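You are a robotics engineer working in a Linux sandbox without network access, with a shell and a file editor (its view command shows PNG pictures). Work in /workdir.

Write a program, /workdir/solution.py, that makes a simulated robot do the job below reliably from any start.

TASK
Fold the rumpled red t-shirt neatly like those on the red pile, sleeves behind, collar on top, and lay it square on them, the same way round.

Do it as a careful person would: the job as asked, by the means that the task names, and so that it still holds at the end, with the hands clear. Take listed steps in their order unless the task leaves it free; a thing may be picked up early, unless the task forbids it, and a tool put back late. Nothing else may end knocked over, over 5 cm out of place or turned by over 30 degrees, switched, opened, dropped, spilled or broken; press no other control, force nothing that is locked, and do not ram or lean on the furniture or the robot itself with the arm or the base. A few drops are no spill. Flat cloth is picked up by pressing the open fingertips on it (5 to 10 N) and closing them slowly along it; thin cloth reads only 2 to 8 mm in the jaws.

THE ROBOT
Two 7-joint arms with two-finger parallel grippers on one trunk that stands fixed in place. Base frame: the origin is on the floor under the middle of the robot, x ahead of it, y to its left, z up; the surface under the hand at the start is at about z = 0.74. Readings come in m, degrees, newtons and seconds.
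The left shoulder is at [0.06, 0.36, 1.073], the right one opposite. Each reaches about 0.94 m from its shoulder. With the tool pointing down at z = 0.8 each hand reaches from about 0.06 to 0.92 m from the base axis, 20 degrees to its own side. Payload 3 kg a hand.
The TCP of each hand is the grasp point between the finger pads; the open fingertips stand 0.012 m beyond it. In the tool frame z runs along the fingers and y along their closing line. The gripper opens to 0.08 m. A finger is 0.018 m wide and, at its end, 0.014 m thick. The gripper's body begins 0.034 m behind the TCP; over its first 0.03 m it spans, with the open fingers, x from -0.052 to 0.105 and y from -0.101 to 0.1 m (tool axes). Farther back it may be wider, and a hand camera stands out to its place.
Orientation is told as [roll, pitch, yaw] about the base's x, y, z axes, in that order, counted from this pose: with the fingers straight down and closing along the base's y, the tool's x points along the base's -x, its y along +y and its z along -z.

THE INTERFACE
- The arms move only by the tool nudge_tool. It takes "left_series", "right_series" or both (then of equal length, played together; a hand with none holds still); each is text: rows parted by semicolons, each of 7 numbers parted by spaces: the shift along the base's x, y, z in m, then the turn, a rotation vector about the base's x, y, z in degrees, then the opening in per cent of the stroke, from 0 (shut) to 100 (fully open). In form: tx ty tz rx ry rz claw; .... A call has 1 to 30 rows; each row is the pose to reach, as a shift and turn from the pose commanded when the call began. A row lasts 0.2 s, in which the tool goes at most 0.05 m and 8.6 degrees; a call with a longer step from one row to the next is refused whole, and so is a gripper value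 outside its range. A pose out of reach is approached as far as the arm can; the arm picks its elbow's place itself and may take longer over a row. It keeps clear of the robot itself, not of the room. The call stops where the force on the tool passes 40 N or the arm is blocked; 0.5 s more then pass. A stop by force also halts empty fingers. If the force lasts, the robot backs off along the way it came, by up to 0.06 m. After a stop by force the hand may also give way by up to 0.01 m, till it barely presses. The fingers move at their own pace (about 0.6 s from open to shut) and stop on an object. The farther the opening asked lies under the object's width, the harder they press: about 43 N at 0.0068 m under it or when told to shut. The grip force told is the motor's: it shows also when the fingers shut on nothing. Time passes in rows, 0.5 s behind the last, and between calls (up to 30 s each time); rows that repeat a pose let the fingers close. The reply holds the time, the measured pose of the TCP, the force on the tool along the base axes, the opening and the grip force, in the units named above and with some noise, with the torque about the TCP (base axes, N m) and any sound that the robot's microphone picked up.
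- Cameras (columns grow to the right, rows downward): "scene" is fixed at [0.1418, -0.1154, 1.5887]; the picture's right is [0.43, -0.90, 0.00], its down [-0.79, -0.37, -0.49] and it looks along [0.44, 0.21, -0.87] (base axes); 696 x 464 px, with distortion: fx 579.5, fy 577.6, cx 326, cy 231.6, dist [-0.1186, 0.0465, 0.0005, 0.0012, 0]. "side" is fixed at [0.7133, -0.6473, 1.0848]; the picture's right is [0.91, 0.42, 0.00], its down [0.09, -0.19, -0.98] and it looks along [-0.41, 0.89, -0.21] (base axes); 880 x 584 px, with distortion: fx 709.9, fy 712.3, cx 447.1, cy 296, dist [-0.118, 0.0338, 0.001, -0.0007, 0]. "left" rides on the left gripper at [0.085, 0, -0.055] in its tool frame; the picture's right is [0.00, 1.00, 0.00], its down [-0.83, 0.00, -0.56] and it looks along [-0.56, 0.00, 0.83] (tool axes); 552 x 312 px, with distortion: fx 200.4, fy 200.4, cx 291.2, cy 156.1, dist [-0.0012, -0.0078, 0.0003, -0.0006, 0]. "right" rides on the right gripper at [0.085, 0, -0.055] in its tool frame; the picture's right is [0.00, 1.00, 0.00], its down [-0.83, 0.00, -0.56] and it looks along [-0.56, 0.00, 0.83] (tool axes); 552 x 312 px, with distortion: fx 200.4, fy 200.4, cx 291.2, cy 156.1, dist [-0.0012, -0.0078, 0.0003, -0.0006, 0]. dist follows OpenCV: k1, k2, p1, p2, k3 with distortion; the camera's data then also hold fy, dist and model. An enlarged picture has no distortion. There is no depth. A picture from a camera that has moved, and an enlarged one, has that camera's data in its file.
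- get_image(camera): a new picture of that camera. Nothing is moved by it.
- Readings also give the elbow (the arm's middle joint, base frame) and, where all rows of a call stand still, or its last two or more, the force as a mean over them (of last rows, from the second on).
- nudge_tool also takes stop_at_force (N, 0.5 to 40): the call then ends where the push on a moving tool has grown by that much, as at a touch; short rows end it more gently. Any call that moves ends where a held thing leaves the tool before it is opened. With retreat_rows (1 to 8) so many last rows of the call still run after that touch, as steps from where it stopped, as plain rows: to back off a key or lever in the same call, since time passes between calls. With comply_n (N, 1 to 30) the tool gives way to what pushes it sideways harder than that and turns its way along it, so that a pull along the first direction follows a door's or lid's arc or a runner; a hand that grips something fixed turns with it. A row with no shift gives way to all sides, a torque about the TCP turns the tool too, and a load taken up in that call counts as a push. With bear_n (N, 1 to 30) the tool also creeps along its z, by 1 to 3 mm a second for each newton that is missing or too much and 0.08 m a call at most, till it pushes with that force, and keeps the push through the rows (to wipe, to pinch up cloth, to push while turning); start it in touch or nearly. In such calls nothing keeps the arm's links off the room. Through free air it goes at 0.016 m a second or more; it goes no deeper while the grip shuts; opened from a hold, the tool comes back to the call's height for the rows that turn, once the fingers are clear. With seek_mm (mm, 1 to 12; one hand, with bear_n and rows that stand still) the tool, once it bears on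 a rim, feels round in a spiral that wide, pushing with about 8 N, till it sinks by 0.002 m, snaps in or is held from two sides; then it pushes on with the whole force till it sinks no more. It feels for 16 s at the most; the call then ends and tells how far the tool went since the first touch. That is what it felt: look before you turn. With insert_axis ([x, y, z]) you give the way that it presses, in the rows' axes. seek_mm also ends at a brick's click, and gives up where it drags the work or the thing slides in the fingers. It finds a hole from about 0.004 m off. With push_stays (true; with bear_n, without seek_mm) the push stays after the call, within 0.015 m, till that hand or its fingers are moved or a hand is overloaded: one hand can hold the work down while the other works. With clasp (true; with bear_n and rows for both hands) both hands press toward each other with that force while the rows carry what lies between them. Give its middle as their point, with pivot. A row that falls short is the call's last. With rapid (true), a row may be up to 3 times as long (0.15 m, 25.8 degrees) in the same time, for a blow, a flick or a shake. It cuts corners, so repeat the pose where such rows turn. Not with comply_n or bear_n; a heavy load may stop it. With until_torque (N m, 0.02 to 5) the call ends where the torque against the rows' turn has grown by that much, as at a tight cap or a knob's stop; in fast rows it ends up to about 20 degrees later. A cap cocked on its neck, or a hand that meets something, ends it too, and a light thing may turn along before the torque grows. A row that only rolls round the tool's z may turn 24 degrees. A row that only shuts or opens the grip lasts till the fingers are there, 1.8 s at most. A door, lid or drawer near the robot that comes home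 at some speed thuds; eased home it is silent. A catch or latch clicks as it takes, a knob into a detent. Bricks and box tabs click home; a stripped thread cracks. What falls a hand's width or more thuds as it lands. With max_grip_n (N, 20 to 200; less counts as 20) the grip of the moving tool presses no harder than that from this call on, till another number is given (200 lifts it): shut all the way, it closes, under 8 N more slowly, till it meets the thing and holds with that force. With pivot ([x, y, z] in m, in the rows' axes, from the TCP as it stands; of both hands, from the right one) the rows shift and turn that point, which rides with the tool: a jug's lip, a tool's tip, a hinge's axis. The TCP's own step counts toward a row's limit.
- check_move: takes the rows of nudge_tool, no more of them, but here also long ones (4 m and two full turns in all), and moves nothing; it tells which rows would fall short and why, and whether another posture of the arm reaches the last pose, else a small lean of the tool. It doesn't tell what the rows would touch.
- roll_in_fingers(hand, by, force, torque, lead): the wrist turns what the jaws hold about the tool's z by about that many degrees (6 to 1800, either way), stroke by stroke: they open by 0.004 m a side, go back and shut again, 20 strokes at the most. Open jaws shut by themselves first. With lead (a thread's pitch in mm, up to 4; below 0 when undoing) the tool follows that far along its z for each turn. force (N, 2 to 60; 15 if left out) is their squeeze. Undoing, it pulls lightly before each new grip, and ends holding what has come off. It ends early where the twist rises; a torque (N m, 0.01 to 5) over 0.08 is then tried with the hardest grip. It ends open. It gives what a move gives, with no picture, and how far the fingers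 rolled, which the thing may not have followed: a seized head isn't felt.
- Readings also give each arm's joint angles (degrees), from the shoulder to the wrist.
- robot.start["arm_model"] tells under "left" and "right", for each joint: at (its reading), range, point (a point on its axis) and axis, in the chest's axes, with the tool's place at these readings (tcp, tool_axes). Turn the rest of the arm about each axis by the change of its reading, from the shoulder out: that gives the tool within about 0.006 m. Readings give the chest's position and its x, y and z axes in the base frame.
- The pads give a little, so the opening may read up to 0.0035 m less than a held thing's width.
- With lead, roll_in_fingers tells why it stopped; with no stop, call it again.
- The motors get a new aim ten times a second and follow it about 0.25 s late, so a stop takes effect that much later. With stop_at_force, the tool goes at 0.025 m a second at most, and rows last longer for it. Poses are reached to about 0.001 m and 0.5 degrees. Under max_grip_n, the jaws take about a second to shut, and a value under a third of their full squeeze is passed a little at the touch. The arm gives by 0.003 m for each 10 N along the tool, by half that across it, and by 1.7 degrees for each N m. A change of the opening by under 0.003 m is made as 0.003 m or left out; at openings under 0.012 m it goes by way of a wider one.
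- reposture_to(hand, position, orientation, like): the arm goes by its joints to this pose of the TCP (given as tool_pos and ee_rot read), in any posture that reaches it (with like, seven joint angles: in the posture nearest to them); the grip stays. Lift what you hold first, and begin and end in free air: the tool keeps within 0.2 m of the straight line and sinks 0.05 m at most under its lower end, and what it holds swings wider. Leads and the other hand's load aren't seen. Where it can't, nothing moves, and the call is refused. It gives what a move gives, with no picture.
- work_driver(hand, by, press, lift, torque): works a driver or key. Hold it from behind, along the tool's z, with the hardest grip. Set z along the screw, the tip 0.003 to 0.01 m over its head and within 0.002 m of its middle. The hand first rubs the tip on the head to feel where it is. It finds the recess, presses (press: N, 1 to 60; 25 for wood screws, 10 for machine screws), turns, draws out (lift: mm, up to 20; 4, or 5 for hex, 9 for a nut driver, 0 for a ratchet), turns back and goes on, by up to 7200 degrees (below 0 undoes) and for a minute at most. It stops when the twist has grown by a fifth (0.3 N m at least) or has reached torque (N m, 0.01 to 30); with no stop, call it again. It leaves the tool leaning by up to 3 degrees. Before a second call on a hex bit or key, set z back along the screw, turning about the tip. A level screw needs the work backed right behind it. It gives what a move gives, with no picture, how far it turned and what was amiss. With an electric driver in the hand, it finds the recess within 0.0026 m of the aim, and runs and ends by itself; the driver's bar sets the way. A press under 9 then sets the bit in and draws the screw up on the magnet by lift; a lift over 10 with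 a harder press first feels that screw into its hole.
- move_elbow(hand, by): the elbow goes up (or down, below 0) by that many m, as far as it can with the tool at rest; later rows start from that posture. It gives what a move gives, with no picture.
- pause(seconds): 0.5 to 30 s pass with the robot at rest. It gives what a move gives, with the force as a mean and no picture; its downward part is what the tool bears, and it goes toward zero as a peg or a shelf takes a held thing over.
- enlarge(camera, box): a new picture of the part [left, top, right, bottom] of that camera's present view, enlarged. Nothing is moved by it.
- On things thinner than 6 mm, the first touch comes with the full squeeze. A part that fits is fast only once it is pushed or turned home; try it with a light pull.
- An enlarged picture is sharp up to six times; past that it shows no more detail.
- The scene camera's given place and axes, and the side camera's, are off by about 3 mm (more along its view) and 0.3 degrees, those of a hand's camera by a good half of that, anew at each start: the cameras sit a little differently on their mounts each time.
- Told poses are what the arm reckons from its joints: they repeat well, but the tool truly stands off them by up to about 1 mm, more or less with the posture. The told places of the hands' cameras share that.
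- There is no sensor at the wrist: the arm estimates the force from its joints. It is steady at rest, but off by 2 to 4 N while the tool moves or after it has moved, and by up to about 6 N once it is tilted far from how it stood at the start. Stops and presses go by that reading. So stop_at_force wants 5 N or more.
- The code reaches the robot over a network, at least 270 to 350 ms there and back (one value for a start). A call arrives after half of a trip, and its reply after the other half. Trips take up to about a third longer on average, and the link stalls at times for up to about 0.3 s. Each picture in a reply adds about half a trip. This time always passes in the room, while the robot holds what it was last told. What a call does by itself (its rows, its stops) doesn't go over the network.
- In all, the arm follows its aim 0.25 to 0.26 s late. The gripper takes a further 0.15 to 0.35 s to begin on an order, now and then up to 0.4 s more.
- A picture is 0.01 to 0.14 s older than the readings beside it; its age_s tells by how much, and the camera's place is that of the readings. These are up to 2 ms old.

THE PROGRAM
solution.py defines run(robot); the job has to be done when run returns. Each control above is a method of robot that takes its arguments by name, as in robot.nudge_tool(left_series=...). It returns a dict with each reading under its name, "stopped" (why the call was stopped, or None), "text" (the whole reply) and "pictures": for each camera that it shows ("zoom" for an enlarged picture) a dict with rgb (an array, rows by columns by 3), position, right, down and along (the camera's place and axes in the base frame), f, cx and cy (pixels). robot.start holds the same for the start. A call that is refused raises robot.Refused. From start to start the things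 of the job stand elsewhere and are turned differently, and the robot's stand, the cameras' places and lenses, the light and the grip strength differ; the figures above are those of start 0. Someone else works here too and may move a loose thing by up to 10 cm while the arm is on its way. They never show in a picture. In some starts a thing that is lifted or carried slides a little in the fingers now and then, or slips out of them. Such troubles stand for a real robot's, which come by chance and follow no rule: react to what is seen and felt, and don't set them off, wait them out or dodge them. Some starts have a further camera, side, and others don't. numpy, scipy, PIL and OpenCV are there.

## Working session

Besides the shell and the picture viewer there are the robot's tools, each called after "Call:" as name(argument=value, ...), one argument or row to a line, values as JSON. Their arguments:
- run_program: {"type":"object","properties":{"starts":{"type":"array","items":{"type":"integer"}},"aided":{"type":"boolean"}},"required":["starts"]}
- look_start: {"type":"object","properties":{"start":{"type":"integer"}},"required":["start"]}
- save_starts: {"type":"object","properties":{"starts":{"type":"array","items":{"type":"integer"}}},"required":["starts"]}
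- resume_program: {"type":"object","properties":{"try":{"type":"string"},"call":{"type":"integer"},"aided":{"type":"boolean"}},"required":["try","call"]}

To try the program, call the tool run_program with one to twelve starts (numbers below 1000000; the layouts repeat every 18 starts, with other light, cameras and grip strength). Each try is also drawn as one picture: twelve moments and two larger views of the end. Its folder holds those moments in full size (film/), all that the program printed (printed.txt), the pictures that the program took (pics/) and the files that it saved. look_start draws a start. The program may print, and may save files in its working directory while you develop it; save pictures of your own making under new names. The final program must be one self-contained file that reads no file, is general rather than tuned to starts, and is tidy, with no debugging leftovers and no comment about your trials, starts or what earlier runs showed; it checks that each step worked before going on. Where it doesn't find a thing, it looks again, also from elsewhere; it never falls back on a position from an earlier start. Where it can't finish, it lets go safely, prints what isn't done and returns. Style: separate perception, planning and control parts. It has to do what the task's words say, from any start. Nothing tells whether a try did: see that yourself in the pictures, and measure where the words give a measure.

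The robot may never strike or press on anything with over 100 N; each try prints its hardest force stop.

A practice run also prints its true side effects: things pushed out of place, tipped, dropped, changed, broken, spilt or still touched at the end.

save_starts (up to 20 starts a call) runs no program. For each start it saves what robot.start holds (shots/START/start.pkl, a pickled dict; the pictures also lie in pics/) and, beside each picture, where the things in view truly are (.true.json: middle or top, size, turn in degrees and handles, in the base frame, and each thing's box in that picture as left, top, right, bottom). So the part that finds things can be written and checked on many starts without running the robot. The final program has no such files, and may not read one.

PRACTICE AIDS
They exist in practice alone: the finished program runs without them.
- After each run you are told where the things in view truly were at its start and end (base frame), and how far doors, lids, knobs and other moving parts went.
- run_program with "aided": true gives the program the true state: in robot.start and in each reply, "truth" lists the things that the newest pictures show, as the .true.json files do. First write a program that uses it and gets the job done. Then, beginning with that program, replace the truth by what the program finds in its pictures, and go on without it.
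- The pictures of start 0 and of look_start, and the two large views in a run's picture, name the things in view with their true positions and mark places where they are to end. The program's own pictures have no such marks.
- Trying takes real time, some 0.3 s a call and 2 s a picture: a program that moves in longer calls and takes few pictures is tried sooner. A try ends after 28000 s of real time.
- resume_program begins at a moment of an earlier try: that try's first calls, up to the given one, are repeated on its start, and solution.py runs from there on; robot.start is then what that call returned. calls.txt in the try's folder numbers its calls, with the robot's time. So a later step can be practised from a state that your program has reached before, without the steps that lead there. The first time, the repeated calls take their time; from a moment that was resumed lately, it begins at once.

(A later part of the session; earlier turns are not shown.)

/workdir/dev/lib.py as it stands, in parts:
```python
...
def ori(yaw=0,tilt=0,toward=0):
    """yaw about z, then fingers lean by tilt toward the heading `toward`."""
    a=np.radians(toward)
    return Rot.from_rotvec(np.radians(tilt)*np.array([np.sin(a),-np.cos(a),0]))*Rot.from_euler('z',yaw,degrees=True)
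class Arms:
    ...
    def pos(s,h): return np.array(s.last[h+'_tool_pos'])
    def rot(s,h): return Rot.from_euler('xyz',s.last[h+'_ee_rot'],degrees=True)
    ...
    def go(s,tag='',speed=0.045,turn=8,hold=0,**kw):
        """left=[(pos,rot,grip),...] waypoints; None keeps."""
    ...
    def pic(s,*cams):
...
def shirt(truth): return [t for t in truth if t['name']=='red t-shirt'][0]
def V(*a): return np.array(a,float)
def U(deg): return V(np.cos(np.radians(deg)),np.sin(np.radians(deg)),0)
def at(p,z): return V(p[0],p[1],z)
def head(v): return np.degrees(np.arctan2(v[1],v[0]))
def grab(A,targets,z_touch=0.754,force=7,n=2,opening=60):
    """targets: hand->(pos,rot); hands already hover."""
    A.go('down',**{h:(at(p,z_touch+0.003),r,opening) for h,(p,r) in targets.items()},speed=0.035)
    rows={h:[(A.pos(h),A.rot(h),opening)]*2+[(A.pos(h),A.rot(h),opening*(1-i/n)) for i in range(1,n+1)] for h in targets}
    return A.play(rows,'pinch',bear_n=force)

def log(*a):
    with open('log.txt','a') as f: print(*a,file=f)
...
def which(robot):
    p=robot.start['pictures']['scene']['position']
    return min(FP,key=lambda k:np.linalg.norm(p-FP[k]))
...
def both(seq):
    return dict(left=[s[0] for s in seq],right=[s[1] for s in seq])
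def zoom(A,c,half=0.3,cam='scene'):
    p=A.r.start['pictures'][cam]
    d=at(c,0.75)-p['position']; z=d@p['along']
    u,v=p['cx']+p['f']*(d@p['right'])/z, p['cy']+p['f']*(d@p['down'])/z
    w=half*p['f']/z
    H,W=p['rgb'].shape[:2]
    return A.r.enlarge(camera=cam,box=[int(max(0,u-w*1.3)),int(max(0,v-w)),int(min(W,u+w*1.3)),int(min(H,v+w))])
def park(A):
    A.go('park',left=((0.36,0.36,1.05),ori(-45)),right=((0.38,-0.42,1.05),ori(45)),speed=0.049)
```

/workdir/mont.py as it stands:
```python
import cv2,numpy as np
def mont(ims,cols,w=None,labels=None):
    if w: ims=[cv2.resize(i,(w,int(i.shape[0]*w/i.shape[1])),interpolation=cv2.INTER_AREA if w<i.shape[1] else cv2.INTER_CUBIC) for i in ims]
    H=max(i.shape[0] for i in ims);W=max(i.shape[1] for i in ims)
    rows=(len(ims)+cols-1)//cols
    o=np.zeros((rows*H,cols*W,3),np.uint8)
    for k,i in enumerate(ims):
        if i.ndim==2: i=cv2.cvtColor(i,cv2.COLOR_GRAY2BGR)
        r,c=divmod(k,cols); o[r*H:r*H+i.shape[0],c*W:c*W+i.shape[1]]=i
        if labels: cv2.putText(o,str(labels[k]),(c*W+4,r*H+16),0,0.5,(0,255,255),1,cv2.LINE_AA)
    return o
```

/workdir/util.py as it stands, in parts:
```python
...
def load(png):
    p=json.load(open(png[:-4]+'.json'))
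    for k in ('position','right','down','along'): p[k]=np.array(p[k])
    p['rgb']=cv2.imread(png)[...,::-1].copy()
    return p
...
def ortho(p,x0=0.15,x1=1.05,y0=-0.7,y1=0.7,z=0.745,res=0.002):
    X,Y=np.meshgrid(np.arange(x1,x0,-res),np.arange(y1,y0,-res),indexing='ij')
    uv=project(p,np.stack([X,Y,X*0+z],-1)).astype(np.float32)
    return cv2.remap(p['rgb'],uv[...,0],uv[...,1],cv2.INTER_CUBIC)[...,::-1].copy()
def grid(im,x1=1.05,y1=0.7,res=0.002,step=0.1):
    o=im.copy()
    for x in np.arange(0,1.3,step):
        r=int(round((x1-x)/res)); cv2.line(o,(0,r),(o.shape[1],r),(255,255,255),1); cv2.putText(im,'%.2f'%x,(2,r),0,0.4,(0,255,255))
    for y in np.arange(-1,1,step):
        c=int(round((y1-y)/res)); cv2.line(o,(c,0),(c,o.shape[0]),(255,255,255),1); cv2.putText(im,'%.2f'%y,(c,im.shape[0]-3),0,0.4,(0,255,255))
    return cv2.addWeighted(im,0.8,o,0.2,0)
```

View /workdir/view/a.png

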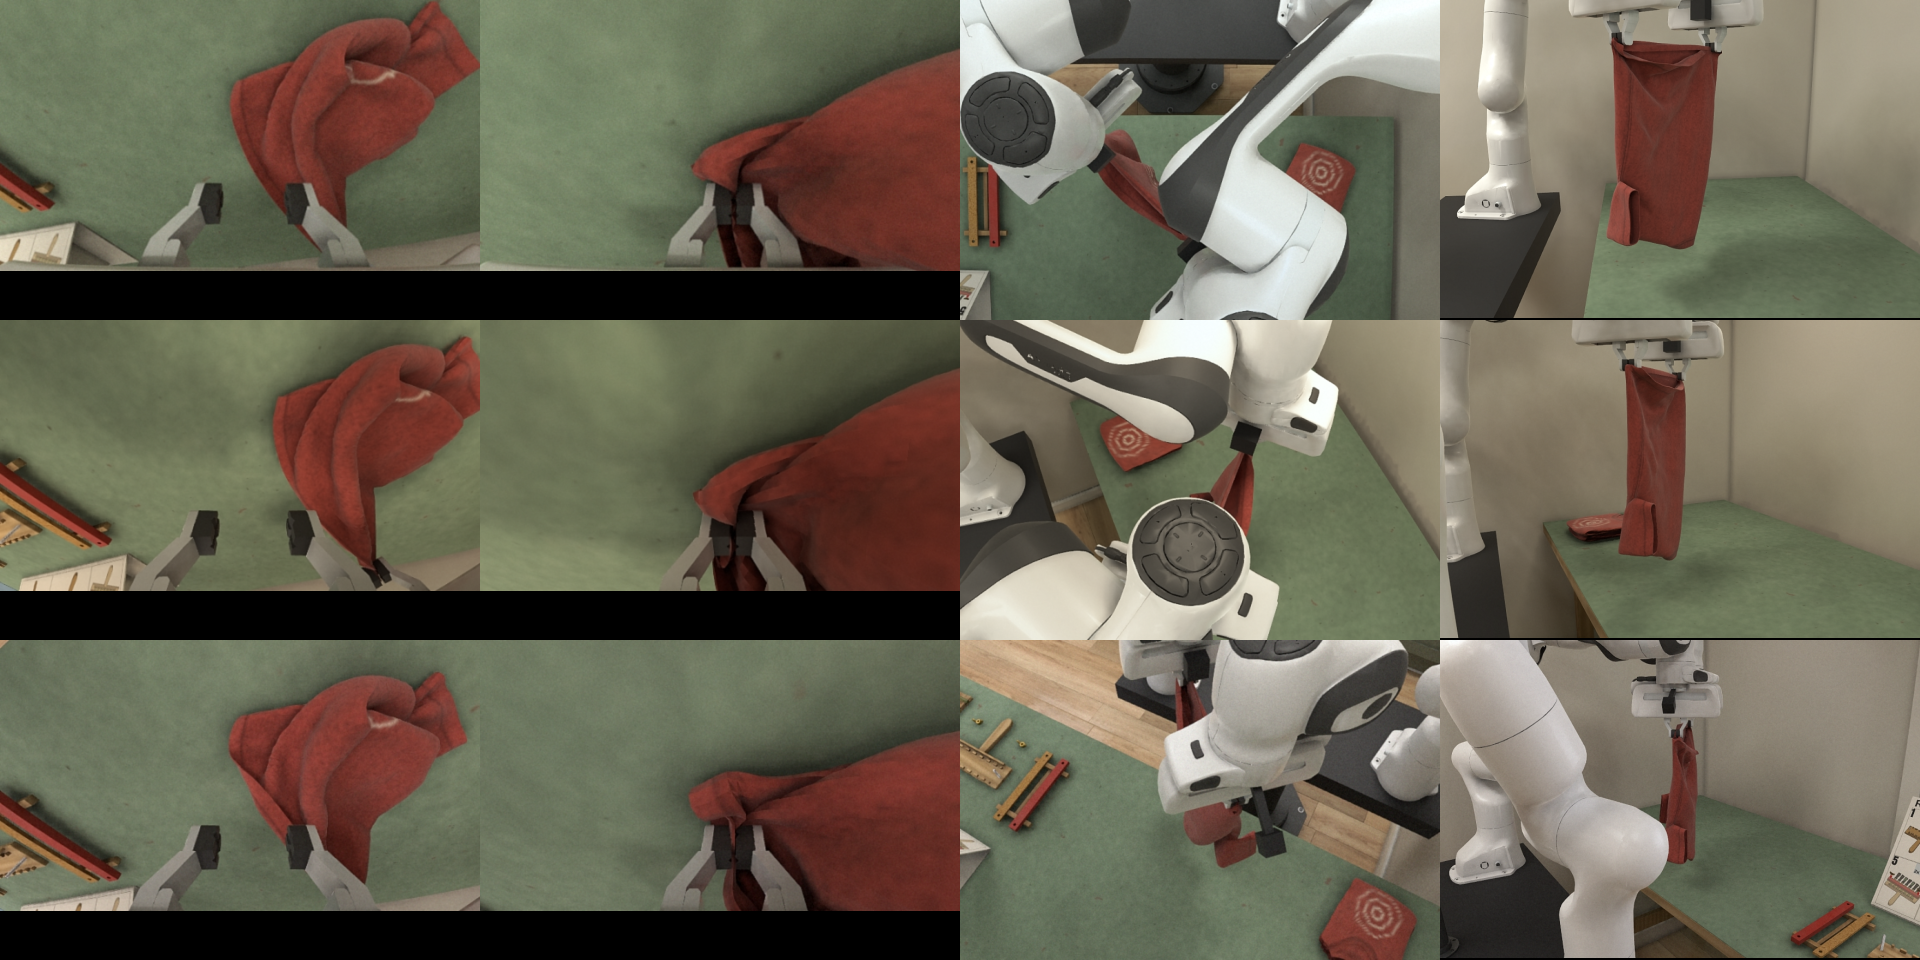

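```bash
cd /workdir; cat >> dev/lib.py <<'E'
BAR={0:(.522,-.497),1:(.522,-.447),2:(.522,-.497),3:(.472,-.447),4:(.472,-.397),5:(.522,-.447),6:(.472,-.447),7:(.672,-.447),8:(.472,-.447),9:(.572,-.347),10:(.572,-.447),11:(.472,-.497),12:(.472,-.397),13:(.522,-.447),14:(.522,-.497),15:(.472,-.497),16:(.522,-.497),17:(.572,-.447)}
E
cat > ortho.py <<'E'
import sys,os
from util import *
# ortho.py run cols filter slice [x0 x1 y0 y1 res]
runs=sorted(glob.glob('runs/'+(sys.argv[1] if '_' in sys.argv[1] else '%03d_*'%int(sys.argv[1]))),key=lambda r:int(r.split('start')[1]))
a,b=sys.argv[4].split(':')
box=[float(v) for v in sys.argv[5:]] or [0.27,0.87,-0.42,0.18,0.0014]
ims=[];L=[]
for r in runs:
    f=[x for x in sorted(glob.glob(r+'/pics/*.png')) if sys.argv[3] in x and not os.path.basename(x).startswith('000')][int(a) if a else None:int(b) if b else None]
    for x in f:
        ims.append(grid(ortho(load(x),*box[:4],res=box[4]),box[1],box[3],box[4])); L.append(r[5:]+' '+os.path.basename(x)[:3])
cv2.imwrite('view/a.png',mont(ims,int(sys.argv[2]),None,L))
E
cat > dev/e5.py <<'E'
def run(robot):
    A=Arms(robot); k=which(robot)
    mode,lay={5:('hem','slow'),1:('seam','slow'),2:('diag','slow'),14:('hem','fast'),13:('seam','fling'),0:('diag','fling')}[k]
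    x0=BAR[k][0]-0.217; yc=-0.12
    t=shirt(robot.start['truth'])
    a,b=np.array(t['own_corners'][:2])
    d=head(b-a)+32.6
    def spot(c,d,s):
        # s=+1 for B (right hand), -1 for A
        inw=-s*U(d); body=U(d+90)
        if mode=='hem': return c+0.010*inw+0.006*body, ori(d+180 if s>0 else d)
        if mode=='seam': return c+0.006*inw+0.011*body, ori(d+90)
        return c+0.008*inw+0.008*body, ori(d+225 if s>0 else d-45)
    pb,rb=spot(b,d,1)
    mid=ori(100) if mode!='seam' else ori(50)
    A.go('overB',right=[((0.6,-0.2,0.95),mid,55),(at(pb,0.84),rb,55)],left=[((0.5,0.25,1.0),ori(-20),55),((0.45,0.25,1.0),ori(-30),55)])
    grab(A,{'right':(pb,rb)},n=1,opening=55)
    p=at(pb+0.11*U(d-75),0.79)
    A.go('pull',right=[(at(pb,0.78),),(p,Rot.from_euler('z',-40,degrees=True)*rb)],speed=0.04)
    A.pic('right')
    t=shirt(A.truth); a,b=np.array(t['own_corners'][:2])
    d=head(b-a)-5
    pa,ra=spot(a,d,-1)
    A.go('lookA',left=[(at(pa,0.86),ra,55)])
    A.pic('left')
    grab(A,{'left':(pa,ra)},n=1,opening=55)
    A.pic('left')
    yl,yr={'hem':(-90,90),'seam':(0,0),'diag':(-135,135)}[mode]
    def P(x,z,w,tilt=0): return ((x,yc+w/2,z),ori(yl,tilt,0)),((x,yc-w/2,z),ori(yr,tilt,0))
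    w=0.23
    xs=x0+0.08
    A.go('lift',**both([((A.pos('left')+V(-0.01,0.03,0.12),),(A.pos('right')+V(-0.03,0,0.1),)),P(xs,1.17,w)]))
    A.go('stretch',**both([P(xs,1.17,0.29)]),stop_at_force=5)
    A.pic('side')
    w=np.linalg.norm(A.pos('left')-A.pos('right'))-0.006
    tl=0 if mode=='seam' else 15
    if lay=='slow':
        A.go('lay',**both([P(xs-0.03,1.14,w),P(xs+0.02,1.04,w),P(x0+0.36,0.79,w,tl),P(x0+0.43,0.762,w,tl)]),speed=0.035)
    elif lay=='fast':
        A.go('lay',**both([P(xs-0.03,1.14,w),P(xs+0.05,1.02,w),P(x0+0.36,0.79,w,tl),P(x0+0.43,0.762,w,tl)]),speed=0.10,rapid=True)
    else:
        A.go('wind',**both([P(xs+0.25,1.17,w)]))
        A.go('lay',**both([P(xs+0.0,1.15,w),P(xs+0.14,0.92,w),P(x0+0.36,0.79,w,tl),P(x0+0.43,0.762,w,tl)]),speed=0.14,rapid=True)
    A.pic('side')
    A.go('open',left=(None,None,40),right=(None,None,40))
    A.go('up',left=(A.pos('left')+V(0,0,0.1),),right=(A.pos('right')+V(0,0,0.1),))
    park(A)
    A.pic('scene')
    zoom(A,V(x0+0.25,yc,0))
E
cat dev/lib.py dev/e5.py > solution.py
```

```text
(no output)
```

Call:
run_program(
  starts=[5,1,2,14,13,0],
  aided=true,
)

```text
start 5: the program ran to its end; ended at 39 s after 20 calls; force stops 0; side effects: none; picture: runs/007_start5/film.png
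truly, at the start (base frame, m): red t-shirt middle [0.579, 0.05, 0.756], its own corners (two of the hem, then the upper outer ends) [[0.513, -0.01, 0.742], [0.697, -0.051, 0.752], [0.663, 0.048, 0.749], [0.585, 0.162, 0.741]], the middle of its top edge [0.669, 0.019, 0.747], 36% lying open; folded red t-shirt middle [0.489, 0.354, 0.77], turned -112.0 degrees; folded red t-shirt middle [0.492, 0.356, 0.75], turned -115.0 degrees; red clamp bar middle [0.522, -0.447, 0.758], turned 0.0 degrees; bar rest middle [0.522, -0.475, 0.746], turned -90.0 degrees; cork strip middle [0.522, -0.503, 0.755], turned 0.0 degrees
truly, at the end (base frame, m): red t-shirt middle [0.53, -0.245, 0.756], its own corners (two of the hem, then the upper outer ends) [[0.513, -0.338, 0.742], [0.751, -0.265, 0.756], [0.489, -0.272, 0.753], [0.452, -0.142, 0.741]], the middle of its top edge [0.462, -0.264, 0.742], 36% lying open; folded red t-shirt middle [0.489, 0.354, 0.77], turned -112.0 degrees; red clamp bar middle [0.522, -0.447, 0.758], turned 0.0 degrees; folded red t-shirt middle [0.492, 0.356, 0.75], turned -115.0 degrees; cork strip middle [0.522, -0.503, 0.755], turned 0.0 degrees; bar rest middle [0.522, -0.475, 0.746], turned -90.0 degrees; rake brush paddle middle [0.47, -0.68, 0.764], turned -90.0 degrees

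start 1: the program ran to its end; ended at 43 s after 20 calls; force stops 0; side effects: none; picture: runs/007_start1/film.png
truly, at the start (base frame, m): red t-shirt middle [0.604, 0.049, 0.756], its own corners (two of the hem, then the upper outer ends) [[0.549, -0.022, 0.742], [0.738, -0.031, 0.752], [0.688, 0.061, 0.749], [0.591, 0.16, 0.741]], the middle of its top edge [0.698, 0.033, 0.747], 36% lying open; folded red t-shirt middle [0.585, 0.383, 0.77], turned -72.0 degrees; red clamp bar middle [0.522, -0.447, 0.758], turned 0.0 degrees; folded red t-shirt middle [0.588, 0.394, 0.75], turned -74.0 degrees; bar rest middle [0.522, -0.475, 0.746], turned -90.0 degrees; cork strip middle [0.522, -0.503, 0.755], turned 0.0 degrees
truly, at the end (base frame, m): red t-shirt middle [0.536, -0.26, 0.753], its own corners (two of the hem, then the upper outer ends) [[0.512, -0.334, 0.775], [0.766, -0.254, 0.77], [0.488, -0.344, 0.768], [0.464, -0.152, 0.741]], the middle of its top edge [0.435, -0.336, 0.742], 38% lying open; red clamp bar middle [0.522, -0.447, 0.758], turned 0.0 degrees; cork strip middle [0.522, -0.503, 0.755], turned 0.0 degrees; bar rest middle [0.522, -0.475, 0.746], turned -90.0 degrees; folded red t-shirt middle [0.585, 0.383, 0.77], turned -72.0 degrees; folded red t-shirt middle [0.588, 0.394, 0.75], turned -74.0 degrees; rake brush paddle middle [0.47, -0.68, 0.764], turned -90.0 degrees

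start 2: the program ran to its end; ended at 49 s after 21 calls; force stops 0; side effects: none; picture: runs/007_start2/film.png
truly, at the start (base frame, m): red t-shirt middle [0.566, -0.026, 0.756], its own corners (two of the hem, then the upper outer ends) [[0.521, -0.103, 0.742], [0.709, -0.089, 0.752], [0.648, -0.004, 0.749], [0.54, 0.083, 0.741]], the middle of its top edge [0.662, -0.03, 0.747], 36% lying open; folded red t-shirt middle [0.608, 0.283, 0.77], turned -114.0 degrees; folded red t-shirt middle [0.611, 0.285, 0.75], turned -116.0 degrees; red clamp bar middle [0.522, -0.497, 0.758], turned 0.0 degrees; bar rest middle [0.522, -0.525, 0.746], turned -90.0 degrees; cork strip middle [0.522, -0.553, 0.755], turned 0.0 degrees
truly, at the end (base frame, m): red t-shirt middle [0.535, -0.267, 0.752], its own corners (two of the hem, then the upper outer ends) [[0.506, -0.235, 0.757], [0.745, -0.267, 0.764], [0.532, -0.255, 0.741], [0.432, -0.185, 0.741]], the middle of its top edge [0.404, -0.341, 0.742], 45% lying open; red clamp bar middle [0.522, -0.497, 0.758], turned 0.0 degrees; bar rest middle [0.522, -0.525, 0.746], turned -90.0 degrees; cork strip middle [0.522, -0.553, 0.755], turned 0.0 degrees; folded red t-shirt middle [0.608, 0.283, 0.77], turned -114.0 degrees; folded red t-shirt middle [0.611, 0.285, 0.75], turned -116.0 degrees

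start 14: the program ran to its end; ended at 40 s after 20 calls; force stops 0; side effects: none; picture: runs/007_start14/film.png
truly, at the start (base frame, m): red t-shirt middle [0.569, 0.0, 0.756], its own corners (two of the hem, then the upper outer ends) [[0.498, -0.053, 0.742], [0.678, -0.112, 0.752], [0.653, -0.01, 0.749], [0.586, 0.111, 0.741]], the middle of its top edge [0.656, -0.039, 0.747], 36% lying open; red clamp bar middle [0.522, -0.497, 0.758], turned 0.0 degrees; bar rest middle [0.522, -0.525, 0.746], turned -90.0 degrees; cork strip middle [0.522, -0.553, 0.755], turned 0.0 degrees; folded red t-shirt middle [0.458, 0.338, 0.77], turned -83.0 degrees; folded red t-shirt middle [0.463, 0.347, 0.75], turned -85.0 degrees
truly, at the end (base frame, m): red t-shirt middle [0.521, -0.259, 0.753], its own corners (two of the hem, then the upper outer ends) [[0.497, -0.199, 0.759], [0.753, -0.267, 0.752], [0.473, -0.237, 0.76], [0.491, -0.193, 0.741]], the middle of its top edge [0.379, -0.359, 0.744], 47% lying open; red clamp bar middle [0.522, -0.497, 0.758], turned 0.0 degrees; bar rest middle [0.522, -0.525, 0.746], turned -90.0 degrees; cork strip middle [0.522, -0.553, 0.755], turned 0.0 degrees; folded red t-shirt middle [0.458, 0.338, 0.77], turned -83.0 degrees; folded red t-shirt middle [0.463, 0.347, 0.75], turned -85.0 degrees

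start 13: the program ran to its end; ended at 41 s after 21 calls; force stops 0; side effects: none; picture: runs/007_start13/film.png
truly, at the start (base frame, m): red t-shirt middle [0.604, -0.023, 0.756], its own corners (two of the hem, then the upper outer ends) [[0.527, -0.066, 0.742], [0.696, -0.149, 0.752], [0.686, -0.045, 0.749], [0.636, 0.084, 0.741]], the middle of its top edge [0.685, -0.074, 0.747], 36% lying open; folded red t-shirt middle [0.567, 0.385, 0.77], turned -63.0 degrees; folded red t-shirt middle [0.569, 0.393, 0.75], turned -65.0 degrees; red clamp bar middle [0.522, -0.447, 0.758], turned 0.0 degrees; bar rest middle [0.522, -0.475, 0.746], turned -90.0 degrees; cork strip middle [0.522, -0.503, 0.755], turned 0.0 degrees
truly, at the end (base frame, m): red t-shirt middle [0.562, -0.256, 0.757], its own corners (two of the hem, then the upper outer ends) [[0.543, -0.364, 0.744], [0.773, -0.264, 0.761], [0.478, -0.326, 0.762], [0.584, -0.218, 0.741]], the middle of its top edge [0.565, -0.286, 0.744], 34% lying open; red clamp bar middle [0.522, -0.447, 0.758], turned 0.0 degrees; cork strip middle [0.522, -0.503, 0.755], turned 0.0 degrees; bar rest middle [0.522, -0.475, 0.746], turned -90.0 degrees; folded red t-shirt middle [0.567, 0.385, 0.77], turned -63.0 degrees; folded red t-shirt middle [0.569, 0.393, 0.75], turned -65.0 degrees; rake brush paddle middle [0.47, -0.68, 0.764], turned -90.0 degrees

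start 0: the program ran to its end; ended at 43 s after 21 calls; force stops 0; side effects: none; picture: runs/007_start0/film.png
truly, at the start (base frame, m): red t-shirt middle [0.508, -0.002, 0.756], its own corners (two of the hem, then the upper outer ends) [[0.432, -0.047, 0.742], [0.603, -0.126, 0.752], [0.59, -0.022, 0.749], [0.538, 0.106, 0.741]], the middle of its top edge [0.59, -0.051, 0.747], 36% lying open; folded red t-shirt middle [0.606, 0.269, 0.77], turned -88.0 degrees; folded red t-shirt middle [0.612, 0.274, 0.75], turned -90.0 degrees; red clamp bar middle [0.522, -0.497, 0.758], turned 0.0 degrees; bar rest middle [0.522, -0.525, 0.746], turned -90.0 degrees
truly, at the end (base frame, m): red t-shirt middle [0.542, -0.275, 0.754], its own corners (two of the hem, then the upper outer ends) [[0.54, -0.267, 0.756], [0.754, -0.254, 0.754], [0.508, -0.326, 0.742], [0.543, -0.197, 0.741]], the middle of its top edge [0.432, -0.345, 0.746], 38% lying open; red clamp bar middle [0.522, -0.497, 0.758], turned 0.0 degrees; bar rest middle [0.522, -0.525, 0.746], turned -90.0 degrees; cork strip middle [0.522, -0.553, 0.755], turned 0.0 degrees; folded red t-shirt middle [0.606, 0.269, 0.77], turned -88.0 degrees; folded red t-shirt middle [0.612, 0.274, 0.75], turned -90.0 degrees
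```

```bash
cd /workdir; for r in runs/007*; do echo $r; grep -A2 '^\[stretch' $r/log.txt | cut -c1-70|tail -2; grep "\['" $r/log.txt | cut -c1-150; done; python3 ortho.py 7 3 zoom -1: 0.27 0.87 -0.42 0.18 0.0011
```

```text
runs/007_start0
    l 0.385 0.025 1.171 | -0 0 -135 | F -2 0 1 | gap 0.0 30N | el 0.03
    r 0.385 -0.266 1.171 | -0 -0 135 | F 0 2 -1 | gap 2.9 43N | el -0.
     ['left hand out of reach, approached as far as the arm can: row 9 (row 9: the arm would meet the other arm; short by 0.023 m and 3.0 degrees)']
     ['left hand out of reach, approached as far as the arm can: row 1 (row 1: the arm would meet the other arm; short by 0.028 m and 1.0 degrees)']
runs/007_start1
    l 0.386 0.025 1.170 | 0 0 0 | F -2 1 1 | gap 0.0 17N | el 0.03 0.3
    r 0.385 -0.266 1.170 | -0 0 0 | F 1 2 -0 | gap 3.2 23N | el -0.09 
     ['left hand out of reach, approached as far as the arm can: row 10 (row 10: the arm would meet the other arm; short by 0.014 m and 4.0 degrees)']
     ['left hand out of reach, approached as far as the arm can: row 1 (row 1: the arm would meet the other arm; short by 0.031 m and 6.0 degrees)']
runs/007_start13
    l 0.384 0.025 1.170 | 0 0 0 | F 0 -1 -0 | gap 0.0 31N | el 0.03 0.
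    r 0.386 -0.265 1.170 | -0 0 -0 | F 0 -1 1 | gap 2.9 42N | el -0.08
     ['left hand out of reach, approached as far as the arm can: row 9 (row 9: the arm would meet the other arm; short by 0.018 m and 3.0 degrees)']
     ['left hand out of reach, approached as far as the arm can: row 1 (row 1: the arm would meet the other arm; short by 0.03 m and 3.0 degrees)']
runs/007_start14
    l 0.384 0.025 1.170 | -0 0 -90 | F 1 -2 1 | gap 0.0 21N | el 0.16 
    r 0.385 -0.265 1.170 | -0 0 90 | F -4 2 -3 | gap 2.8 26N | el -0.0
     ['left hand out of reach, approached as far as the arm can: row 10 (row 10: the arm would meet the other arm; short by 0.032 m and 0.0 degrees)']
     ['left hand out of reach, approached as far as the arm can: row 1 (row 1: the arm would meet the other arm; short by 0.028 m and 0.0 degrees)']
     ['the left upper arm leant on something, up to 98 N', 'hardest press of base, trunk or arm so far: 32 N', 'stops so far: 1']
runs/007_start2
    l 0.386 0.025 1.170 | 0 -0 -135 | F 0 -1 -1 | gap 0.0 31N | el 0.0
    r 0.386 -0.264 1.171 | 0 0 135 | F -1 0 -1 | gap 3.5 18N | el 0.02
     ['left hand out of reach, approached as far as the arm can: row 10 (row 10: the arm would meet the other arm; short by 0.047 m and 2.0 degrees)']
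     ['left hand out of reach, approached as far as the arm can: row 1 (row 1: the arm would meet the other arm; short by 0.031 m and 1.0 degrees)']
runs/007_start5
    l 0.385 0.024 1.170 | 0 0 -90 | F 0 -0 1 | gap 0.0 18N | el 0.03 0
    r 0.385 -0.265 1.170 | 0 0 90 | F 0 1 -0 | gap 2.4 26N | el -0.09 
     ['left hand out of reach, approached as far as the arm can: row 9 (row 9: the arm would meet the other arm; short by 0.035 m and 1.0 degrees)']
     ['left hand out of reach, approached as far as the arm can: row 1 (row 1: the arm would meet the other arm; short by 0.03 m and 0.0 degrees)']
```

View /workdir/view/a.png

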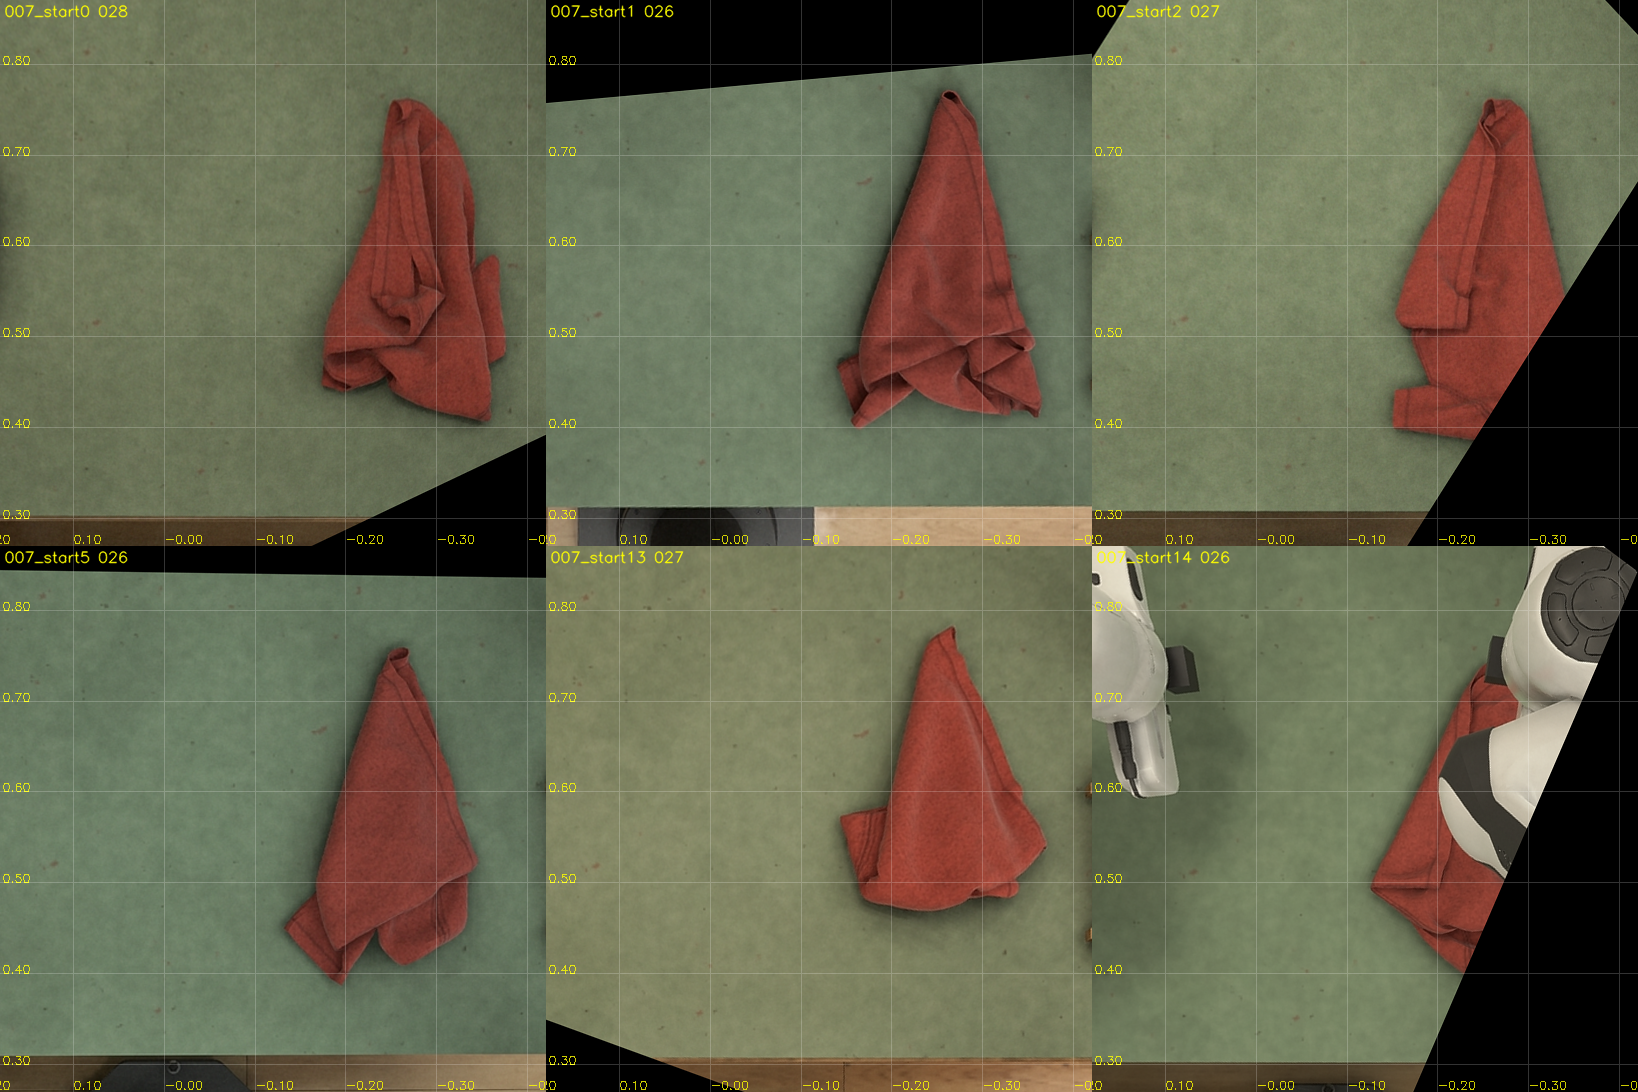

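```bash
cd /workdir; grep -v TRUTH runs/007_start14/log.txt | cut -c1-130 | sed -n '7,48p' | grep -v "^    r.*xx"; grep -A2 '^\[lookA' runs/007_start5/log.txt | cut -c1-130
```

```text
[pinch] t=9.2 real=23 
    l 0.450 0.250 1.000 | -0 0 -30 | F 1 -1 -1 | gap 44.0 0N | el 0.03 0.36 1.40 | q 13 -19 3 150 2 49 -15
    r 0.668 -0.107 0.755 | -0 0 -166 | F -2 5 7 | gap 3.2 26N | el 0.35 -0.32 1.22 | q 2 49 21 99 -27 37 -156
[pull] t=11.5 real=42 
    l 0.450 0.250 1.000 | -0 0 -30 | F 1 -2 0 | gap 44.0 0N | el 0.03 0.36 1.40 | q 13 -19 3 150 2 49 -15
    r 0.719 -0.206 0.784 | 1 -0 155 | F -3 2 -1 | gap 3.0 26N | el 0.35 -0.34 1.23 | q -0 47 15 94 -17 42 -131
[lookA] t=15.2 real=72 
    l 0.542 -0.096 0.871 | 0 0 -30 | F 0 -1 0 | gap 44.0 0N | el 0.26 0.21 1.29 | q 31 35 13 101 -11 46 20
    r 0.720 -0.206 0.784 | 1 -0 154 | F -1 1 -0 | gap 3.0 26N | el 0.35 -0.34 1.23 | q 0 47 15 94 -17 41 -131
     ['left hand out of reach, approached as far as the arm can: row 10 (row 10: the arm would meet the other arm; short by 0.032 
[down] t=16.9 real=87 
    l 0.542 -0.096 0.870 | 0 0 -29 | F 0 -1 1 | gap 44.0 0N | el 0.26 0.21 1.29 | q 32 35 13 101 -11 46 21
    r 0.720 -0.206 0.784 | 1 -0 154 | F -2 1 -0 | gap 3.0 26N | el 0.35 -0.34 1.23 | q 0 47 15 94 -17 41 -131
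     ['left hand out of reach, approached as far as the arm can: row 1 (row 1: the arm would meet the other arm; short by 0.028 m 
[pinch] t=21.0 real=118 
    l 0.542 -0.097 0.863 | 0 -0 -29 | F -0 -0 1 | gap 0.0 21N | el 0.15 0.10 1.25 | q 84 47 -48 98 42 54 -10
    r 0.720 -0.206 0.784 | 1 -0 154 | F -1 2 -1 | gap 3.0 26N | el 0.35 -0.34 1.23 | q 0 47 15 94 -17 41 -131
[lift] t=25.3 real=152 
    l 0.385 -0.004 1.170 | -0 -0 -90 | F 1 -1 1 | gap 0.0 21N | el 0.16 0.42 1.38 | q 112 -25 -54 118 -20 78 -25
    r 0.385 -0.235 1.170 | -0 0 90 | F -2 2 -4 | gap 2.8 26N | el -0.09 -0.32 1.36 | q -4 -41 19 140 12 80 -82
[stretch] t=27.5 real=164 
    l 0.384 0.025 1.170 | -0 0 -90 | F 1 -2 1 | gap 0.0 21N | el 0.16 0.45 1.37 | q 109 -30 -52 121 -24 80 -24
    r 0.385 -0.265 1.170 | -0 0 90 | F -4 2 -3 | gap 2.8 26N | el -0.09 -0.33 1.36 | q -4 -42 16 141 11 80 -84
[lay] t=31.8 real=194 
    l 0.735 0.020 0.762 | 15 -0 -90 | F 0 -2 0 | gap 0.0 20N | el 0.39 0.37 1.06 | q 164 -86 -110 77 -96 64 -26
    r 0.736 -0.262 0.763 | -15 -0 90 | F -2 3 -2 | gap 2.8 26N | el 0.35 -0.36 1.23 | q -3 47 10 104 -27 17 -61
[open] t=34.7 real=214 
    l 0.736 0.022 0.762 | 15 -0 -90 | F 0 -2 0 | gap 32.0 0N | el 0.39 0.38 1.06 | q 164 -86 -110 77 -96 64 -26
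    r 0.735 -0.262 0.763 | -15 -0 90 | F -1 3 -2 | gap 31.6 0N | el 0.35 -0.36 1.23 | q -3 47 10 104 -28 17 -61
[up] t=36.2 real=221 
    l 0.735 0.022 0.862 | 15 -0 -90 | F 0 -2 -1 | gap 32.0 0N | el 0.38 0.39 1.11 | q 161 -79 -104 82 -90 70 -27
    r 0.735 -0.261 0.862 | -15 -0 90 | F -2 1 -0 | gap 31.7 0N | el 0.31 -0.37 1.29 | q -7 35 16 108 -24 25 -65
[park] t=38.2 real=223 stopped in row 4 (left hand): the arm was blocked (upper arm on something outside); the commanded pose is n
    l 0.669 0.074 0.892 | 13 -1 -83 | F -1 -4 -3 | gap 32.0 0N | el 0.36 0.46 1.16 | q 146 -72 -101 102 -87 71 -15
    r 0.674 -0.288 0.895 | -13 -1 82 | F -1 2 -3 | gap 31.7 0N | el 0.25 -0.37 1.33 | q -11 22 17 121 -19 26 -61
     ['the left upper arm leant on something, up to 98 N', 'hardest press of base, trunk or arm so far: 32 N', 'stops so far: 1']
[lookA] t=14.6 real=66 
    l 0.560 -0.045 0.873 | -0 0 -24 | F -1 2 -0 | gap 44.1 0N | el 0.26 0.24 1.30 | q 26 32 14 106 -10 44 22
    r 0.748 -0.140 0.786 | 0 -0 160 | F -1 1 -0 | gap 2.4 26N | el 0.36 -0.31 1.19 | q 5 54 16 81 -18 48 -133
```

```bash
cd /workdir; cat >> dev/lib.py <<'E'
def check(A,**W):
    a={}
    for h,ws in W.items():
        p0,r0=A.pos(h),A.rot(h)
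        a[h+'_series']=';'.join('%.4f %.4f %.4f %.2f %.2f %.2f 50'%(*(np.array(p)-p0),*(r*r0.inv()).as_rotvec(degrees=True)) for p,r in ws)
    return A.r.check_move(**a)
E
cat > dev/e6.py <<'E'
import re
def run(robot):
    A=Arms(robot)
    first=True
    for name,rl,rr in [('out',ori(-90),ori(90)),('diag',ori(-135),ori(135)),('diag45',ori(-45),ori(45)),('zero',ori(0),ori(0)),('out+lean10',ori(-90,10,-90),ori(90,10,90)),('out+lean20',ori(-90,20,-90),ori(90,20,90)),('in+lean25',ori(90,25,-90),ori(-90,25,90)),('180lean25',ori(-180,25,-90),ori(180,25,90))]:
        if name.startswith('in'): A.go('z',left=((0.5,0.2,0.92),ori(0)),right=((0.5,-0.25,0.92),ori(0)))
        if name.startswith('180'): A.go('z',left=((0.5,0.2,0.92),ori(-60)),right=((0.5,-0.25,0.92),ori(60)))
        A.go('z',left=((0.5,0.2,0.92),rl),right=((0.5,-0.25,0.92),rr))
        for (x,y) in [(0.45,-0.1),(0.7,-0.1),(0.6,0.36),(0.42,0.3)]:
            ws=np.arange(0.30,0.05,-0.01)
            t=time.time()
            r=check(A,left=[((x,y+w/2,0.80),rl) for w in ws],right=[((x,y-w/2,0.80),rr) for w in ws])
            if first: log(r); first=False
            log('CHK',name,x,y,'%.1fs'%(time.time()-t),r['text'][:230].replace('\n',' | '))
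E
cat dev/lib.py dev/e6.py > solution.py
```

```text
(no output)
```

Call:
run_program(
  starts=[9],
)

```text
start 9: the program ran to its end; ended at 41 s after 42 calls; force stops 0; side effects: none; picture: runs/008_start9/film.png
truly, at the start (base frame, m): red t-shirt middle [0.552, 0.112, 0.756], its own corners (two of the hem, then the upper outer ends) [[0.492, 0.047, 0.742], [0.679, 0.021, 0.752], [0.637, 0.117, 0.749], [0.549, 0.224, 0.741]], the middle of its top edge [0.645, 0.089, 0.747], 36% lying open; folded red t-shirt middle [0.653, 0.43, 0.77], turned -60.0 degrees; folded red t-shirt middle [0.654, 0.437, 0.75], turned -63.0 degrees; red clamp bar middle [0.572, -0.347, 0.758], turned 0.0 degrees; bar rest middle [0.572, -0.375, 0.746], turned -90.0 degrees; cork strip middle [0.572, -0.403, 0.755], turned 0.0 degrees
truly, at the end (base frame, m): red t-shirt middle [0.552, 0.112, 0.756], its own corners (two of the hem, then the upper outer ends) [[0.492, 0.047, 0.742], [0.679, 0.021, 0.752], [0.637, 0.117, 0.749], [0.549, 0.224, 0.741]], the middle of its top edge [0.645, 0.089, 0.747], 36% lying open; red clamp bar middle [0.572, -0.347, 0.758], turned 0.0 degrees; bar rest middle [0.572, -0.375, 0.746], turned -90.0 degrees; cork strip middle [0.572, -0.403, 0.755], turned 0.0 degrees; folded red t-shirt middle [0.653, 0.43, 0.77], turned -60.0 degrees; folded red t-shirt middle [0.654, 0.437, 0.75], turned -63.0 degrees
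```

```bash
cd /workdir; grep -m1 "^{" runs/008*/log.txt | cut -c1-1500; grep CHK runs/008*/log.txt | cut -c1-200
```

```text
{'stopped': None, 'text': 'every row is in reach', 'every row is in reach': '', 'pictures': {}}
CHK out 0.45 -0.1 1.2s every row is in reach
CHK out 0.7 -0.1 1.8s every row is in reach
CHK out 0.6 0.36 2.4s right hand would fall short: row 7, 8, 9, 10, 11, 12, 13, 14, 15, 16, 17, 18, 19, 20, 21, 22, 23, 24, 25 (row 7: the arm is stretched; short by 0.005 m and 0.0 degrees; no clear 
CHK out 0.42 0.3 2.7s every row is in reach
CHK diag 0.45 -0.1 2.0s every row is in reach
CHK diag 0.7 -0.1 1.5s every row is in reach
CHK diag 0.6 0.36 2.5s right hand would fall short: row 8, 9, 10, 11, 12, 13, 14, 15, 16, 17, 18, 19, 20, 21, 22, 23, 24, 25 (row 8: the arm is stretched; short by 0.007 m and 0.0 degrees; no clear po
CHK diag 0.42 0.3 2.6s right hand would fall short: row 22 (row 22: the arm would meet the other arm; short by 0.005 m and 0.0 degrees; no clear posture reaches the last pose from here; it does with t
CHK diag45 0.45 -0.1 1.2s every row is in reach
CHK diag45 0.7 -0.1 1.4s every row is in reach
CHK diag45 0.6 0.36 2.8s right hand would fall short: row 7, 8, 9, 10, 11, 12, 13, 14, 15, 16, 17, 18, 19, 20, 21, 22, 23, 24, 25 (row 7: the arm is stretched; short by 0.004 m and 0.0 degrees; no cle
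CHK diag45 0.42 0.3 1.5s every row is in reach
CHK zero 0.45 -0.1 1.4s every row is in reach
CHK zero 0.7 -0.1 1.7s every row is in reach
CHK zero 0.6 0.36 2.3s right hand would fall short: row 7, 8, 9, 10, 11, 12, 13, 14, 15, 16, 17, 18, 19, 20, 21, 22, 23, 24, 25 (row 7: the arm is stretched; short by 0.004 m and 0.0 degrees; no clear
CHK zero 0.42 0.3 1.5s every row is in reach
CHK out+lean10 0.45 -0.1 1.7s every row is in reach
CHK out+lean10 0.7 -0.1 1.4s every row is in reach
CHK out+lean10 0.6 0.36 2.5s right hand would fall short: row 14, 15, 16, 17, 18, 19, 20, 21, 22, 23, 24, 25 (row 14: the arm is stretched; short by 0.005 m and 0.0 degrees; no clear posture reaches t
CHK out+lean10 0.42 0.3 1.6s every row is in reach
CHK out+lean20 0.45 -0.1 0.9s every row is in reach
CHK out+lean20 0.7 -0.1 1.4s every row is in reach
CHK out+lean20 0.6 0.36 1.7s right hand would fall short: row 20, 21, 22, 23, 24, 25 (row 20: the arm is stretched; short by 0.005 m and 0.0 degrees; no clear posture reaches the last pose from here)
CHK out+lean20 0.42 0.3 1.2s every row is in reach
CHK in+lean25 0.45 -0.1 1.0s every row is in reach
CHK in+lean25 0.7 -0.1 1.2s every row is in reach
CHK in+lean25 0.6 0.36 1.2s right hand would fall short: row 21, 22, 23, 24, 25 (row 21: joint 7 at its end (1 is at the shoulder); short by 0.004 m and 0.0 degrees; no clear posture reaches the last 
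CHK in+lean25 0.42 0.3 0.5s every row is in reach
CHK 180lean25 0.45 -0.1 1.4s every row is in reach
CHK 180lean25 0.7 -0.1 1.0s every row is in reach
CHK 180lean25 0.6 0.36 1.6s right hand would fall short: row 22, 23, 24, 25 (row 22: the arm is stretched; short by 0.005 m and 0.0 degrees; no clear posture reaches the last pose from here)
CHK 180lean25 0.42 0.3 1.8s every row is in reach
```

```bash
cd /workdir; python3 - <<'E'
s=open('dev/e5.py').read()
s=s.replace("""    p=at(pb+0.11*U(d-75),0.79)
    A.go('pull',right=[(at(pb,0.78),),(p,Rot.from_euler('z',-40,degrees=True)*rb)],speed=0.04)
""","""    p=at(pb+0.07*U(d-70),0.785); p2=V(min(pb[0],0.68),max(BAR[k][1]+0.13,pb[1]-0.25),0.785)
    A.go('pull',right=[(at(pb,0.78),),(p,Rot.from_euler('z',-20,degrees=True)*rb),(p2,Rot.from_euler('z',-60-d,degrees=True)*rb)],speed=0.04)
""")
s=s.replace("""    A.go('lookA',""","""    r=check(A,left=[(at(pa,0.86),ra),(at(pa,0.755),ra)]); log(r['text'])
    if 'every row' not in r['text']: return
    A.go('lookA',""")
s=s.replace("""    yl,yr=""","""    if A.last['left_finger_gap']<0.001: return
    yl,yr=""")
s=s.replace("(A.pos('left')+V(-0.01,0.03,0.12),),(A.pos('right')+V(-0.03,0,0.1),)","(A.pos('left')+V(-0.01,0.02,0.12),),(A.pos('right')+V(-0.04,0.03,0.1),)")
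open('dev/e5.py','w').write(s)
E
cat dev/lib.py dev/e5.py > solution.py
```

```text
(no output)
```

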